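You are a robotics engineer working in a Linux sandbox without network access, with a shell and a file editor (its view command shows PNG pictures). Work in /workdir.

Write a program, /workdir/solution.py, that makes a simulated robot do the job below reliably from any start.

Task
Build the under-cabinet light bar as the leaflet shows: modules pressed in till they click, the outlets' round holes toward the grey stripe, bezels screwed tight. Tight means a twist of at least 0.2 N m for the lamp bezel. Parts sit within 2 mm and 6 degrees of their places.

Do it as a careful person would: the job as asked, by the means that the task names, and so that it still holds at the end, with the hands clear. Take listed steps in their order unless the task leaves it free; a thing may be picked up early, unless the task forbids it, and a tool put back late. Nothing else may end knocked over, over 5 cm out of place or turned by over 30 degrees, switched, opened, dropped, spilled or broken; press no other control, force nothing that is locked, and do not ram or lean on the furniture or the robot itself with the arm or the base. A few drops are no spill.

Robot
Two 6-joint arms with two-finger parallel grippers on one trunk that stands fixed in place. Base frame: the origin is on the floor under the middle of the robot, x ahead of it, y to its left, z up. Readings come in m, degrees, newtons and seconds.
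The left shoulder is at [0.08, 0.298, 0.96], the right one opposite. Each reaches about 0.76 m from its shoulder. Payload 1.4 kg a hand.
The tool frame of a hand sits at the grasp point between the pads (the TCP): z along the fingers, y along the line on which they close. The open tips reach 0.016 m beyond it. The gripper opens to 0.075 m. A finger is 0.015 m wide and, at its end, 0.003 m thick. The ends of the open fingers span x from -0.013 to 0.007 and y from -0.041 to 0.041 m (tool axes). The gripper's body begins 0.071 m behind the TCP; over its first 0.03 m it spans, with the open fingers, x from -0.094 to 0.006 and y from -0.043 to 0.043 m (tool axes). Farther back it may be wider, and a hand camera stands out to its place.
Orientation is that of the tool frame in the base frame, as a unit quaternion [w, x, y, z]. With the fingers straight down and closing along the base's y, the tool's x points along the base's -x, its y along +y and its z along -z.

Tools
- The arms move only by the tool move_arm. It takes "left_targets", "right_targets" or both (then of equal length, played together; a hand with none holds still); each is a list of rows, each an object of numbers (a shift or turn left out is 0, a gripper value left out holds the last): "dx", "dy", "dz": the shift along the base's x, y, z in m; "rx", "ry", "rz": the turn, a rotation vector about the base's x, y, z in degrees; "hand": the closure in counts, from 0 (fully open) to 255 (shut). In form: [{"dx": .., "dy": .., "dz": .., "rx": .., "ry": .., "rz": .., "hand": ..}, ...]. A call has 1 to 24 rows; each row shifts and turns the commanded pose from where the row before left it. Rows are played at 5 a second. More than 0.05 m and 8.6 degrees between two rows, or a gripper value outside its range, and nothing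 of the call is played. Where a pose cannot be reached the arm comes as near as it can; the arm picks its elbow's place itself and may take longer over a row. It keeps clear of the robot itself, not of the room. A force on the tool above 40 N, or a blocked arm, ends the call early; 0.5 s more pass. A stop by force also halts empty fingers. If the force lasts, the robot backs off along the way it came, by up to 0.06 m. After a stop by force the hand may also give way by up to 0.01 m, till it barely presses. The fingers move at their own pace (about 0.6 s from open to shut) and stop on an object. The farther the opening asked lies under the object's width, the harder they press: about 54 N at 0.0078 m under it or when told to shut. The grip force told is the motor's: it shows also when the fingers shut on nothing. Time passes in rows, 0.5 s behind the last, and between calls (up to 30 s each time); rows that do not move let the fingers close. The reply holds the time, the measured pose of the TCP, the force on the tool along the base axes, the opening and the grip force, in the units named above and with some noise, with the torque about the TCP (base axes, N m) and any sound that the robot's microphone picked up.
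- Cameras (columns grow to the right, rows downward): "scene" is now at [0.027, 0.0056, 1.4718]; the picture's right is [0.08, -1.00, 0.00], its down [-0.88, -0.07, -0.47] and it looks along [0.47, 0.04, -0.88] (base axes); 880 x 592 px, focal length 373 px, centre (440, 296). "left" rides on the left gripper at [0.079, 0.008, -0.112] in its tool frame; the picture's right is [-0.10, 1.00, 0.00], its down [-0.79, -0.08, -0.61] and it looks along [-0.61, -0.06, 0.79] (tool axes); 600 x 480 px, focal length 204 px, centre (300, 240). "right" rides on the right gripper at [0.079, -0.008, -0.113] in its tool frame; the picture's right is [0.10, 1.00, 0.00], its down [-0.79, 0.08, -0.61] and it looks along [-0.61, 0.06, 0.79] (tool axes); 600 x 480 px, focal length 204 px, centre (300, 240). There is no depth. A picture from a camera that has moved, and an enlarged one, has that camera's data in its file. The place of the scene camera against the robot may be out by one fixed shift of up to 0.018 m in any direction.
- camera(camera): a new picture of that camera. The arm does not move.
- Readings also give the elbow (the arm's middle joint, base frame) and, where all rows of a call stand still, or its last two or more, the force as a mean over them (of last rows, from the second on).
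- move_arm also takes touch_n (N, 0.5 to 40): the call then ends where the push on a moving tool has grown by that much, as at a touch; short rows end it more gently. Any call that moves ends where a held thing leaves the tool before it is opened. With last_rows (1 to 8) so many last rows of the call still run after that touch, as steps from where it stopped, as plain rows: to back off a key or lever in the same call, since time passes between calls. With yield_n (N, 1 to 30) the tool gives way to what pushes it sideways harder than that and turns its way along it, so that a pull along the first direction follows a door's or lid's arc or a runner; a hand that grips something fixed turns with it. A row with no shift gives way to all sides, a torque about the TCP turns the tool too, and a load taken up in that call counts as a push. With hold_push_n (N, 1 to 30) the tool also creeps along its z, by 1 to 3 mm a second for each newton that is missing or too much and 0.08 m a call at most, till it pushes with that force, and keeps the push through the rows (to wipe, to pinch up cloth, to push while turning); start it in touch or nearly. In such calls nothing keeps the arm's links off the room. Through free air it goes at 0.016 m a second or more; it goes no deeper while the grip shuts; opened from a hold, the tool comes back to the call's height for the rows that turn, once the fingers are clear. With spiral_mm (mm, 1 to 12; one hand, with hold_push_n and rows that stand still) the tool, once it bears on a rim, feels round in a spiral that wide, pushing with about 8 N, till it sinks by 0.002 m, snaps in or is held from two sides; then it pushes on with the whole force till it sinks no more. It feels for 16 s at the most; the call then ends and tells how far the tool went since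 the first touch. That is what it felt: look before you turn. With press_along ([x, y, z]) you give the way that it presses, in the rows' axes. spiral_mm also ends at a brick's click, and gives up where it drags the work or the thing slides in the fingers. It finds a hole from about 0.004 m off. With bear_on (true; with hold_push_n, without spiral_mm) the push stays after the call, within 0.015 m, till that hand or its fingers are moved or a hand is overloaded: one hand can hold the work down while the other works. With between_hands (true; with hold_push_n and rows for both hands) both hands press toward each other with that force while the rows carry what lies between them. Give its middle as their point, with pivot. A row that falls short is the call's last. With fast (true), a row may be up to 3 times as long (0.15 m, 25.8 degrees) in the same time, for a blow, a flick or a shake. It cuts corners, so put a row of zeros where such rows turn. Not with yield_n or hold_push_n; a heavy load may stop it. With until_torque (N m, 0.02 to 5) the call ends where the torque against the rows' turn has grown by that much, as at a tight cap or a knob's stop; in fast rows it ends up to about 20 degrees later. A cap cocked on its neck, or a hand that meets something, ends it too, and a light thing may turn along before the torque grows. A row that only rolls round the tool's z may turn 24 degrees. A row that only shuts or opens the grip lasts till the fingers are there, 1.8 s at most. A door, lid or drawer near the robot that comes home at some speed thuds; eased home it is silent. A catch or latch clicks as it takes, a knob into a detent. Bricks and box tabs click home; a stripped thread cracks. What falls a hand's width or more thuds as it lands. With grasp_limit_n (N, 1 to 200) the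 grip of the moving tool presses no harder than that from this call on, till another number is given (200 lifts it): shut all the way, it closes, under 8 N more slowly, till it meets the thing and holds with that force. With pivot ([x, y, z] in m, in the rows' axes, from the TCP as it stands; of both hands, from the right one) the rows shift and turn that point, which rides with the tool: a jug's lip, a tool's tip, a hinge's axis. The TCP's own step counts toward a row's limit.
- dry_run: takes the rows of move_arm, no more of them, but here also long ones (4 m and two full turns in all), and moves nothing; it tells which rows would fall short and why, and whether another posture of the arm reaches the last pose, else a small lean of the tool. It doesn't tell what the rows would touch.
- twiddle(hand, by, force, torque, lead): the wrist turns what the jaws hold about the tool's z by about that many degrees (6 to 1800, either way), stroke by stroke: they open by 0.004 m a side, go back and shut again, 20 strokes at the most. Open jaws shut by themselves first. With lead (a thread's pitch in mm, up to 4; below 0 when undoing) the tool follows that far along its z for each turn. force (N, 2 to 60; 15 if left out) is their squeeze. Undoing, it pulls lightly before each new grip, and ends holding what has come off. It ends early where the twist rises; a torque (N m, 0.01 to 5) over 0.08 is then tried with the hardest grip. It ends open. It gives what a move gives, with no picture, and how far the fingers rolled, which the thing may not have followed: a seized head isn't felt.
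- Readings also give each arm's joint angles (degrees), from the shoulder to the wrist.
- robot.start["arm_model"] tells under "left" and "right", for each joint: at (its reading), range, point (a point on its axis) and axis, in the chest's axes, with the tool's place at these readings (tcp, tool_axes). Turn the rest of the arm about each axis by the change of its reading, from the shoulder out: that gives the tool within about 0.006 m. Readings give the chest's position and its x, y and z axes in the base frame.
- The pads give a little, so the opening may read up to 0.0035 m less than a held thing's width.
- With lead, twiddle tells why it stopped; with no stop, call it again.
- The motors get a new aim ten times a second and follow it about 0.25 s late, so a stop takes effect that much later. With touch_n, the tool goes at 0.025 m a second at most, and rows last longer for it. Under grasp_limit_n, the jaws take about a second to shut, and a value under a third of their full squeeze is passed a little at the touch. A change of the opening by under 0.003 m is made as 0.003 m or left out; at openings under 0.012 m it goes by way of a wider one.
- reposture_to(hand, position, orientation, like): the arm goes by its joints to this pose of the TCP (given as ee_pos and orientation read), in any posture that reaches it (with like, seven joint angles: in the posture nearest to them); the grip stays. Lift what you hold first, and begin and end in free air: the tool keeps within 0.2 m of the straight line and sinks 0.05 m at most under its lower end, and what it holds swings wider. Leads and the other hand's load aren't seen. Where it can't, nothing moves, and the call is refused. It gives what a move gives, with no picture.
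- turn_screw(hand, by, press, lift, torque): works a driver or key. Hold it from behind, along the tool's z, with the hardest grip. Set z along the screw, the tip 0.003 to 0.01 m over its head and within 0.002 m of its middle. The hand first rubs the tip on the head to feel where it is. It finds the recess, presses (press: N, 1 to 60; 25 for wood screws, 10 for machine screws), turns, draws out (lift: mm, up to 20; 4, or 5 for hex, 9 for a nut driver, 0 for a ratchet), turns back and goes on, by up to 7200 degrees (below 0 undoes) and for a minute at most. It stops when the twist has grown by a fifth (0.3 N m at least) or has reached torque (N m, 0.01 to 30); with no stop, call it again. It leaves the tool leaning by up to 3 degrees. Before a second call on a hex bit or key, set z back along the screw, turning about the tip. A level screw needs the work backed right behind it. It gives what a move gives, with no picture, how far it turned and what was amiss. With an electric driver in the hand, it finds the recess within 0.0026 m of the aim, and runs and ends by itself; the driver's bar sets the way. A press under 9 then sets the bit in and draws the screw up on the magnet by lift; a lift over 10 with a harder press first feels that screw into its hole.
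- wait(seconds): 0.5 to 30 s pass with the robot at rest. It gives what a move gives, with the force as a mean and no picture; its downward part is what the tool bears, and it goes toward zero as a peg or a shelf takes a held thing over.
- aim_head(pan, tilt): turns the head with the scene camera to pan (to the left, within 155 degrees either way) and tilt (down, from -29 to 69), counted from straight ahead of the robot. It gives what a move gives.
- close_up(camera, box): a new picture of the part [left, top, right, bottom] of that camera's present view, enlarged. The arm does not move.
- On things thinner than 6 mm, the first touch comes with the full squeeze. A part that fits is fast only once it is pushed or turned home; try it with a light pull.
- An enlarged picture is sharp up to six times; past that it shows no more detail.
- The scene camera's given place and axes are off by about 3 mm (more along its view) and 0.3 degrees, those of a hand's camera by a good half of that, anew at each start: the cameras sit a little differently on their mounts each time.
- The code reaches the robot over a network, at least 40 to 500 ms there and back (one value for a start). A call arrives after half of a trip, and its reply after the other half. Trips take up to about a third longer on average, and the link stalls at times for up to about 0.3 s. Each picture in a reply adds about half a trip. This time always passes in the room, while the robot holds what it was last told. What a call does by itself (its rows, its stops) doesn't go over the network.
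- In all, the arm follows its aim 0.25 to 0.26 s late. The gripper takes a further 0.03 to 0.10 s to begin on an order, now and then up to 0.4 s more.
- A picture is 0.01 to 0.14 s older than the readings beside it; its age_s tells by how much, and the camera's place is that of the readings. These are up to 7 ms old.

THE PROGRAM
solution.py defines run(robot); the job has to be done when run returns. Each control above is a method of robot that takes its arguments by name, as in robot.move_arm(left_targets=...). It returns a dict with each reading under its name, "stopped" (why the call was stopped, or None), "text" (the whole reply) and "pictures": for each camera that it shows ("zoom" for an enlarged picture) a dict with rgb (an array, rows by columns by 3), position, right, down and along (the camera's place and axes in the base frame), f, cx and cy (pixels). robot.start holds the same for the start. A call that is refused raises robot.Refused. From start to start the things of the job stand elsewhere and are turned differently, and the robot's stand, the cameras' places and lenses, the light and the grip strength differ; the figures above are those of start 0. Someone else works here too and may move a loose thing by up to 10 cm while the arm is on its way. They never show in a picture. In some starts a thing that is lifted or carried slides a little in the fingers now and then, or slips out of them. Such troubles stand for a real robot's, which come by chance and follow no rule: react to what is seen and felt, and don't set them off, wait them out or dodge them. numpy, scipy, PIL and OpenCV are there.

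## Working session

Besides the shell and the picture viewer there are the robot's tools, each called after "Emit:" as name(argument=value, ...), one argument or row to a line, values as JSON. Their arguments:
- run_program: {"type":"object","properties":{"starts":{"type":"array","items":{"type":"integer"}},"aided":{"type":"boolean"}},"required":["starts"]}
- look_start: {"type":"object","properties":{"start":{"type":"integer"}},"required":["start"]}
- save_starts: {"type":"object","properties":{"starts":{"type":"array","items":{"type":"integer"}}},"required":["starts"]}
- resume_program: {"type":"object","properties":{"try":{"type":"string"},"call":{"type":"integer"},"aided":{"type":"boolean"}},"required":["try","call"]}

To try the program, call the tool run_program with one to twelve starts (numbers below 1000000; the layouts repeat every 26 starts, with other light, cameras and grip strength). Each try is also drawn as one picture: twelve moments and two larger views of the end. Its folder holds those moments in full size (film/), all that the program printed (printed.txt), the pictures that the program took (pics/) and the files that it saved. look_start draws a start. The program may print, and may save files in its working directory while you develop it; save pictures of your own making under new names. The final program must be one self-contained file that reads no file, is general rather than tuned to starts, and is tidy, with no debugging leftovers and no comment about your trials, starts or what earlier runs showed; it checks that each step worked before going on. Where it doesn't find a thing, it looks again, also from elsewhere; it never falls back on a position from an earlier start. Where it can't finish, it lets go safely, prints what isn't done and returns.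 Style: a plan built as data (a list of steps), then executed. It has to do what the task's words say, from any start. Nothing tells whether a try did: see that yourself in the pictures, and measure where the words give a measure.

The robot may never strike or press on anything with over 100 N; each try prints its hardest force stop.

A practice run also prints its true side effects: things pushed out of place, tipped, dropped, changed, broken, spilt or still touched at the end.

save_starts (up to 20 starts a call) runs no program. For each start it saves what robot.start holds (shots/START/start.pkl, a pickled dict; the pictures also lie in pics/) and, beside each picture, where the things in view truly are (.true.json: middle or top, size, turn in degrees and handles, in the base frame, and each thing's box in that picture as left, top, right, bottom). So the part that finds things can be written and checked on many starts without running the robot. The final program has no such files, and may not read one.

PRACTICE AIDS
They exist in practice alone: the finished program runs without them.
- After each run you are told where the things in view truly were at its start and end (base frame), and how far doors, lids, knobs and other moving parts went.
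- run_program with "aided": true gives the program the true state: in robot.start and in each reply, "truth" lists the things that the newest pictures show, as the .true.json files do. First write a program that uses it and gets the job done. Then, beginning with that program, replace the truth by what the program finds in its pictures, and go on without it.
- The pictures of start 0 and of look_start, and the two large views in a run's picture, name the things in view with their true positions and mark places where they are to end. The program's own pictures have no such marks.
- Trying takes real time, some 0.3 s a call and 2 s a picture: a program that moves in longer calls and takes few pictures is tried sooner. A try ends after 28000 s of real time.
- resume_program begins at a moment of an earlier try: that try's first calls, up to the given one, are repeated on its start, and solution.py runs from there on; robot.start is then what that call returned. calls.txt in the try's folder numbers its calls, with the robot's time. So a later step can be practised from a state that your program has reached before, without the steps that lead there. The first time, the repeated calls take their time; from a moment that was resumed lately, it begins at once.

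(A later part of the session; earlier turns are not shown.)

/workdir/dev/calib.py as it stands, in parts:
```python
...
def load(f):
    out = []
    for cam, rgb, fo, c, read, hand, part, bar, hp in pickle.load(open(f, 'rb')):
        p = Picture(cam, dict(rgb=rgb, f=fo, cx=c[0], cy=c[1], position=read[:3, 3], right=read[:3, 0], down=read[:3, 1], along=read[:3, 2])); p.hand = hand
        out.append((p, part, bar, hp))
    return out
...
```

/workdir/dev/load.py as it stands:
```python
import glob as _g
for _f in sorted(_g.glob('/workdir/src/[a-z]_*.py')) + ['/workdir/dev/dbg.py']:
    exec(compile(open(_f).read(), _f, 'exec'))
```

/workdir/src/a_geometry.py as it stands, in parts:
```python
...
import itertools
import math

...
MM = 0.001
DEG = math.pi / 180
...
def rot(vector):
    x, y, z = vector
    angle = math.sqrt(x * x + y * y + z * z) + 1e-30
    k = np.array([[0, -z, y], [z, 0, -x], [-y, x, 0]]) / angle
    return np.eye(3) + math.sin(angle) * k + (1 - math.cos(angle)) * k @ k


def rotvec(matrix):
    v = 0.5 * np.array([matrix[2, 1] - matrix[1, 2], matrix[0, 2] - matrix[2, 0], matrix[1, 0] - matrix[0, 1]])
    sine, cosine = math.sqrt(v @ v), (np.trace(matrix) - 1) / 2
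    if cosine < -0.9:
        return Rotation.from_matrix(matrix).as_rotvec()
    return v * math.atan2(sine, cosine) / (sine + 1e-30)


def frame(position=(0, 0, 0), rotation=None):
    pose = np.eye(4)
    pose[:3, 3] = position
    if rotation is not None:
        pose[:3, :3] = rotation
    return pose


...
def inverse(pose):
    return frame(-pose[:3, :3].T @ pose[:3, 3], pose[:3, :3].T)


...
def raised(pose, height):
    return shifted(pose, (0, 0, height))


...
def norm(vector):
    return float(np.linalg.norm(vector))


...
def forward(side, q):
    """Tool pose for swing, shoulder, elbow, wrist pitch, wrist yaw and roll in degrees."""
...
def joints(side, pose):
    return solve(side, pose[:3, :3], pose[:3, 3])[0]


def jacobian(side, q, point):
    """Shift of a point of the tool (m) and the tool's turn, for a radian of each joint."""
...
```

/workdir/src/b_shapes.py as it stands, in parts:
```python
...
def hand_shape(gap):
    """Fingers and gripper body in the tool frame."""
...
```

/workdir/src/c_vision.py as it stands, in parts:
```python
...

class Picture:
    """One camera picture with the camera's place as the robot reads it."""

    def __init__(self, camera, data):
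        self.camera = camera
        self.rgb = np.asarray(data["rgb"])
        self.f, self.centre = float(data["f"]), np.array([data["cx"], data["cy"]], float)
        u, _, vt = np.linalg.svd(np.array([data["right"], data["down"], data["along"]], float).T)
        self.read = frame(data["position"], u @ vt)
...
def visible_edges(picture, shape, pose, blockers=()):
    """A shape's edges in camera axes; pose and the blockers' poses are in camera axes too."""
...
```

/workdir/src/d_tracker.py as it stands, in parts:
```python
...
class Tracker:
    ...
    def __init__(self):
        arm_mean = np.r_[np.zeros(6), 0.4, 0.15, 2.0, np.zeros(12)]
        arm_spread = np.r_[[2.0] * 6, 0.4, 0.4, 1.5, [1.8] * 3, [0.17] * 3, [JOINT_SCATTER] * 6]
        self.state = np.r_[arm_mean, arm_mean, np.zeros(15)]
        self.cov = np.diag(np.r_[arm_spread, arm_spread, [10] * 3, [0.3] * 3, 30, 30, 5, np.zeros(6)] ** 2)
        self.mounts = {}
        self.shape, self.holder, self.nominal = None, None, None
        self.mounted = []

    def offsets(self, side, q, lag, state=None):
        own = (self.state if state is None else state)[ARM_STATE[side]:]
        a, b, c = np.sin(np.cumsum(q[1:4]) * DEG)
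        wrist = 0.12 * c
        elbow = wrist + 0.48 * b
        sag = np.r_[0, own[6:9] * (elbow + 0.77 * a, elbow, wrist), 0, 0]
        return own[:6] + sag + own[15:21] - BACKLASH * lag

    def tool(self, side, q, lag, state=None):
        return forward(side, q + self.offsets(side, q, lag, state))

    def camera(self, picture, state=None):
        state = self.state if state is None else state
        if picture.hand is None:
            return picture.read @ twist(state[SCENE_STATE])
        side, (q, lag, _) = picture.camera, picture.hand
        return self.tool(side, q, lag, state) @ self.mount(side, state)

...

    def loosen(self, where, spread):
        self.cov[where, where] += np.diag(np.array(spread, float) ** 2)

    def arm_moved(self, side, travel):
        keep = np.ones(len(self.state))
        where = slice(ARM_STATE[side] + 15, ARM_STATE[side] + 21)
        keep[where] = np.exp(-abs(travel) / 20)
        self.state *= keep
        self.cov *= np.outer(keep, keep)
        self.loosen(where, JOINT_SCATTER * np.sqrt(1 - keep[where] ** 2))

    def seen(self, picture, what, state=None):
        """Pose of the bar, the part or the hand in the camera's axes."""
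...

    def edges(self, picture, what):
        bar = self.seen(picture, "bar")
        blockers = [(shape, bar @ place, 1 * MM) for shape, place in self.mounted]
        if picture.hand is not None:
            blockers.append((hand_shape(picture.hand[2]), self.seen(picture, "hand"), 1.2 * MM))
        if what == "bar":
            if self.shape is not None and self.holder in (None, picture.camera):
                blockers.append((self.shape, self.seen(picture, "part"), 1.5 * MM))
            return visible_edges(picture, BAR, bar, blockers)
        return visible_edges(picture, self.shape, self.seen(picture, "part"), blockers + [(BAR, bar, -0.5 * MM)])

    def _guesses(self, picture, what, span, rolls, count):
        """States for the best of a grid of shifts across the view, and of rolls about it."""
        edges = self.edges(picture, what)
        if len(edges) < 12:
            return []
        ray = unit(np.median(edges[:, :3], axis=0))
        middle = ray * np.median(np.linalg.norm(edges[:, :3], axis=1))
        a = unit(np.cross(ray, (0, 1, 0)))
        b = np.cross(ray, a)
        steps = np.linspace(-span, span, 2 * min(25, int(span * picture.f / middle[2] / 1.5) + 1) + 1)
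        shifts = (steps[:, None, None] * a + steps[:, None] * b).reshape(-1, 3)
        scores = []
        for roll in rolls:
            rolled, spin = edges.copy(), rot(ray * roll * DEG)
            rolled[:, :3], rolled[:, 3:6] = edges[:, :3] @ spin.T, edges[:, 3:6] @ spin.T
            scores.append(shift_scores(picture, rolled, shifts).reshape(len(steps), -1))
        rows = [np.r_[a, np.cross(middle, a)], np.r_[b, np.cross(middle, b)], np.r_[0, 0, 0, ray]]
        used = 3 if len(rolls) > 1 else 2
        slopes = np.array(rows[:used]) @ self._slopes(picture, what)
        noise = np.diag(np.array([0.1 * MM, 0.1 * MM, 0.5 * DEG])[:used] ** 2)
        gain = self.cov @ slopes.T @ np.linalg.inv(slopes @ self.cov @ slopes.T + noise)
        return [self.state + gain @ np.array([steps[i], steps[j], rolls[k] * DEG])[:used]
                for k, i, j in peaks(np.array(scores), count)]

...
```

```bash
cd /workdir; python - <<'E'
import re
p='src/d_tracker.py'; s=open(p).read()
s=s.replace("        self.mounted = []\n","        self.built = BAR\n")
old=s[s.index("    def edges(self, picture, what):"):s.index("    def _guesses")]
new='''    def edges(self, picture, what):
        bar, blockers = self.seen(picture, "bar"), []
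        if picture.hand is not None:
            blockers.append((hand_shape(picture.hand[2]), self.seen(picture, "hand"), 1.2 * MM))
        if what == "part":
            blockers.append((self.built, bar, -0.5 * MM))
            return visible_edges(picture, self.shape, self.seen(picture, "part"), blockers)
        if self.shape is not None and self.holder in (None, picture.camera):
            blockers.append((self.shape, self.seen(picture, "part"), 1.5 * MM))
        return visible_edges(picture, self.built, bar, blockers)

'''
s=s.replace(old,new)
s=s.replace('''    def loosen(self, where, spread):''','''    def forget(self):
        self.follow(None, np.eye(4), np.zeros(6))

    def loosen(self, where, spread):''')
s=s.replace("self.shape, self.holder, self.nominal = None, None, None","self.shape, self.holder, self.nominal = None, None, np.eye(4)")
open(p,'w').write(s)
E
cat > src/e_arm.py <<'E'
# ---------------------------------------------------------------- arms

FRICTION = np.array([0.36, 1.4, 0.7, 0.68, 0.66, 0.58])
STIFFNESS = np.array([80, 80, 80, 10, 10, 10]) * DEG
PARK_JOINTS = {"left": np.array([55.0, 10, 90, 75, 0, 0]), "right": np.array([-55.0, 10, 90, 75, 0, 0])}
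OPEN = 75 * MM
DOWN = np.array([0, 0, -1.0])


class Trouble(Exception):
    """Something didn't go as it should."""


def read_pose(reply, side):
    w, x, y, z = reply[side + "_orientation"]
    return frame(reply[side + "_ee_pos"], Rotation.from_quat([x, y, z, w]).as_matrix())


def counts(gap):
    return float(np.clip(255 * (1 - gap / OPEN), 0, 255))


class Arm:
    """Moves one arm to true poses, leading each joint by its friction."""

    def __init__(self, robot, tracker, side):
        self.robot, self.tracker, self.side = robot, tracker, side
        self.q = joints(side, read_pose(robot.start, side))
        self.aim, self.lag = self.q.copy(), np.zeros(6)
        self.friction, self.doubt = FRICTION.copy(), np.full(6, 0.5)
        self.reply, self.gap, self.clicked = robot.start, robot.start[side + "_finger_gap"], False
        model, eye = robot.start["arm_model"][side], Picture(side, robot.start["pictures"][side])
        chest = frame(robot.start["chest position"], np.array(robot.start["chest axes"]).T)
        u, _, vt = np.linalg.svd(np.array(model["tool_axes"]).T)
        tracker.mounts[side] = inverse(chest @ frame(model["tcp"], u @ vt)) @ eye.read

    def pose(self):
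        return self.tracker.tool(self.side, self.q, self.lag)

    def view(self):
        """A stand-in for a picture taken now, to tell where things would show."""
        return View(self.side, (self.q, self.lag, self.gap))

    def wanted(self, pose):
        """The joint readings at which the tool truly has this pose."""
        true = joints(self.side, pose)
        return true - self.tracker.offsets(self.side, true, self.lag)

    def note(self, reply):
        q = joints(self.side, read_pose(reply, self.side))
        self.tracker.arm_moved(self.side, np.maximum(abs(q - self.q) - 0.1, 0))
        self.q, self.reply, self.gap = q, reply, reply[self.side + "_finger_gap"]
        self.clicked |= bool(re.search(r"heard:.*(snap|click)", reply["text"]))
        if reply["stopped"]:
            self.aim, self.doubt = self.q.copy(), np.full(6, 2.0)

    def line(self, pose, start=None, step=25 * MM):
        """Joint readings along a straight way."""
        start = self.pose() if start is None else start
        shift, spin = pose[:3, 3] - start[:3, 3], rotvec(pose[:3, :3] @ start[:3, :3].T)
        n = max(1, math.ceil(norm(shift) / step), math.ceil(norm(spin) / (5 * DEG)))
        return [self.wanted(frame(start[:3, 3] + shift * k / n, rot(spin * k / n) @ start[:3, :3]))
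                for k in range(1, n + 1)]

    def sweep(self, goal, start=None, pace=1.0):
        """Joint readings along a way on which all joints turn evenly."""
        start = self.q if start is None else start
        n = 1
        while True:
            path = [start + (goal - start) * k / n for k in range(n + 1)]
            longest = max(self._steps(a, b) for a, b in zip(path, path[1:])) / pace
            if longest <= 1:
                return path[1:]
            n = math.ceil(n * longest)

    def _steps(self, a, b):
        a, b = forward(self.side, a), forward(self.side, b)
        return max(norm(b[:3, 3] - a[:3, 3]) / 0.045, norm(rotvec(b[:3, :3] @ a[:3, :3].T)) / (8 * DEG))

    def strain(self, q, point, force):
        """How far the soft joints' aim must lie beyond them for a point of the tool to push so."""
        return jacobian(self.side, q, point)[:3].T @ force / STIFFNESS

    def rows(self, path, point=(0, 0, 0), force=(0, 0, 0)):
        """Rows for a way of joint readings; the commanded pose is taken to follow them."""
        rows, last = [], self.q
        for q in path:
            moving = np.clip(abs(q - last) / 0.15, 0, 1)
            self.lag = self.lag + moving * (np.sign(q - last) - self.lag)
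            rows += self.rows_to(q + self.lag * self.friction + (self.strain(q, point, force) if any(force) else 0))
            last = q
        return rows

    def rows_to(self, aim):
        rows = []
        for q in self.sweep(np.maximum(aim, (-999, -999, 3, -999, -999, -999)), self.aim):
            a, b = forward(self.side, self.aim), forward(self.side, q)
            values = np.r_[b[:3, 3] - a[:3, 3], rotvec(b[:3, :3] @ a[:3, :3].T) / DEG]
            rows.append(dict(zip(("dx", "dy", "dz", "rx", "ry", "rz"), map(float, values))))
            self.aim = q
        return rows

    def play(self, rows, may_stop=False, **options):
        """Plays rows and tells whether all of them ran."""
        for first in range(0, len(rows), 24):
            self.note(self.robot.move_arm(**{self.side + "_targets": rows[first:first + 24]}, **options))
            if self.reply["stopped"] and may_stop:
                return False
            if self.reply["stopped"]:
                raise Trouble(f"the {self.side} arm was stopped: {self.reply['stopped']}")
        return True

    def follow(self, path, rest=3):
        """Goes a way through free air. Where the joints come to rest tells of their aim and friction."""
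        travel = path[-1] - (path[-4] if len(path) > 3 else self.q)
        self.play(self.rows(path) + [{}] * rest)
        sure = (abs(travel) > 0.6) & (travel * self.lag > 0) & (rest > 1)
        error = sure * np.clip(self.q - path[-1], -2, 2)
        self.doubt += 0.01
        gain = sure * self.doubt / (self.doubt + 0.15)
        self.aim = self.aim + gain * error
        self.doubt *= 1 - gain
        self.friction = np.clip(self.friction - 0.12 * (1 - gain) * self.lag * error, 0.4 * FRICTION, 2 * FRICTION)

    def go(self, pose, step=25 * MM, rest=3):
        self.follow(self.line(pose, step=step), rest)

    def rise(self, height, step=10 * MM):
        self.go(raised(self.pose(), height), step, rest=2)

    def bear(self, keys, point, rest=1, **options):
        """Goes through pairs of a pose and the force with which a point of the tool is to push there."""
        rows = []
        self.lag[1] = 1
        for pose, force in keys:
            q = self.wanted(pose)
            rows += self.rows_to(q + self.lag * self.friction * (1, 1, 1, 0, 0, 0) + self.strain(q, point, force))
        return self.play(rows + [{}] * rest, **options)

    def relax(self):
        """Stops pushing, and stays."""
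        self.play(self.rows_to(self.q + np.clip(self.aim - self.q, -0.5 * self.friction, 0.5 * self.friction)) + [{}])

    def spread(self, gap):
        if abs(gap - self.gap) > 1.5 * MM:
            self.play([{"hand": counts(gap)}])

    def shut(self, force):
        self.play([{"hand": 255}, {}], grasp_limit_n=force)

    def picture(self, around=None, radius=None):
        """The hand camera's whole view, or an enlarged one round a point in the camera's axes."""
        if around is None:
            data = self.robot.camera(camera=self.side)["pictures"][self.side]
        else:
            whole = self.robot.start["pictures"][self.side]
            size = np.array(np.shape(whole["rgb"])[1::-1])
            middle = np.array([whole["cx"], whole["cy"]]) + whole["f"] * around[:2] / around[2]
            half = size / size[1] * np.clip(whole["f"] * radius / around[2], size[1] / 12, size[1] / 2.2)
            middle = np.clip(middle, half + 0.01, size - half - 0.01)
            data = enlarge(self.robot, self.side, middle - half, middle + half)
        picture = Picture(self.side, data)
        q = joints(self.side, picture.read @ inverse(self.tracker.mounts[self.side]))
        picture.hand = (q, self.lag.copy(), self.gap)
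        return picture


def enlarge(robot, camera, low, high):
    return robot.close_up(camera=camera, box=[float(v) for v in (*low, *high)])["pictures"]["zoom"]


def move_both(left, right, left_path, right_path):
    rows = [left.rows(left_path), right.rows(right_path)]
    count = max(map(len, rows)) + 3
    rows = [own + [{}] * (count - len(own)) for own in rows]
    for first in range(0, count, 24):
        reply = left.robot.move_arm(left_targets=rows[0][first:first + 24], right_targets=rows[1][first:first + 24])
        left.note(reply)
        right.note(reply)
        if reply["stopped"]:
            raise Trouble(f"the arms were stopped: {reply['stopped']}")
E
sed -i 's/^import math$/import math\nimport re/' src/a_geometry.py
python - <<'E'
p='/workdir/src/c_vision.py'; s=open(p).read()
s=s.replace('''class Picture:''','''View = collections.namedtuple("View", "camera hand")


class Picture:''',1)
open(p,'w').write(s)
E
python - <<'E'
exec(open('/workdir/dev/load.py').read())
R=pickle.load(open('/workdir/dev/rooms.pkl','rb'))
P=np.array([np.r_[p[:2,3],p[:2,3]-bar[:2,3]] for bar,Q,cl,leaf in R for k,p in Q])
print(P.min(0)*1000,P.max(0)*1000)
E
```

```text
[ 233.4 -397.3 -292.5 -367.5] [769.9 448.5 244.5 399.1]
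```

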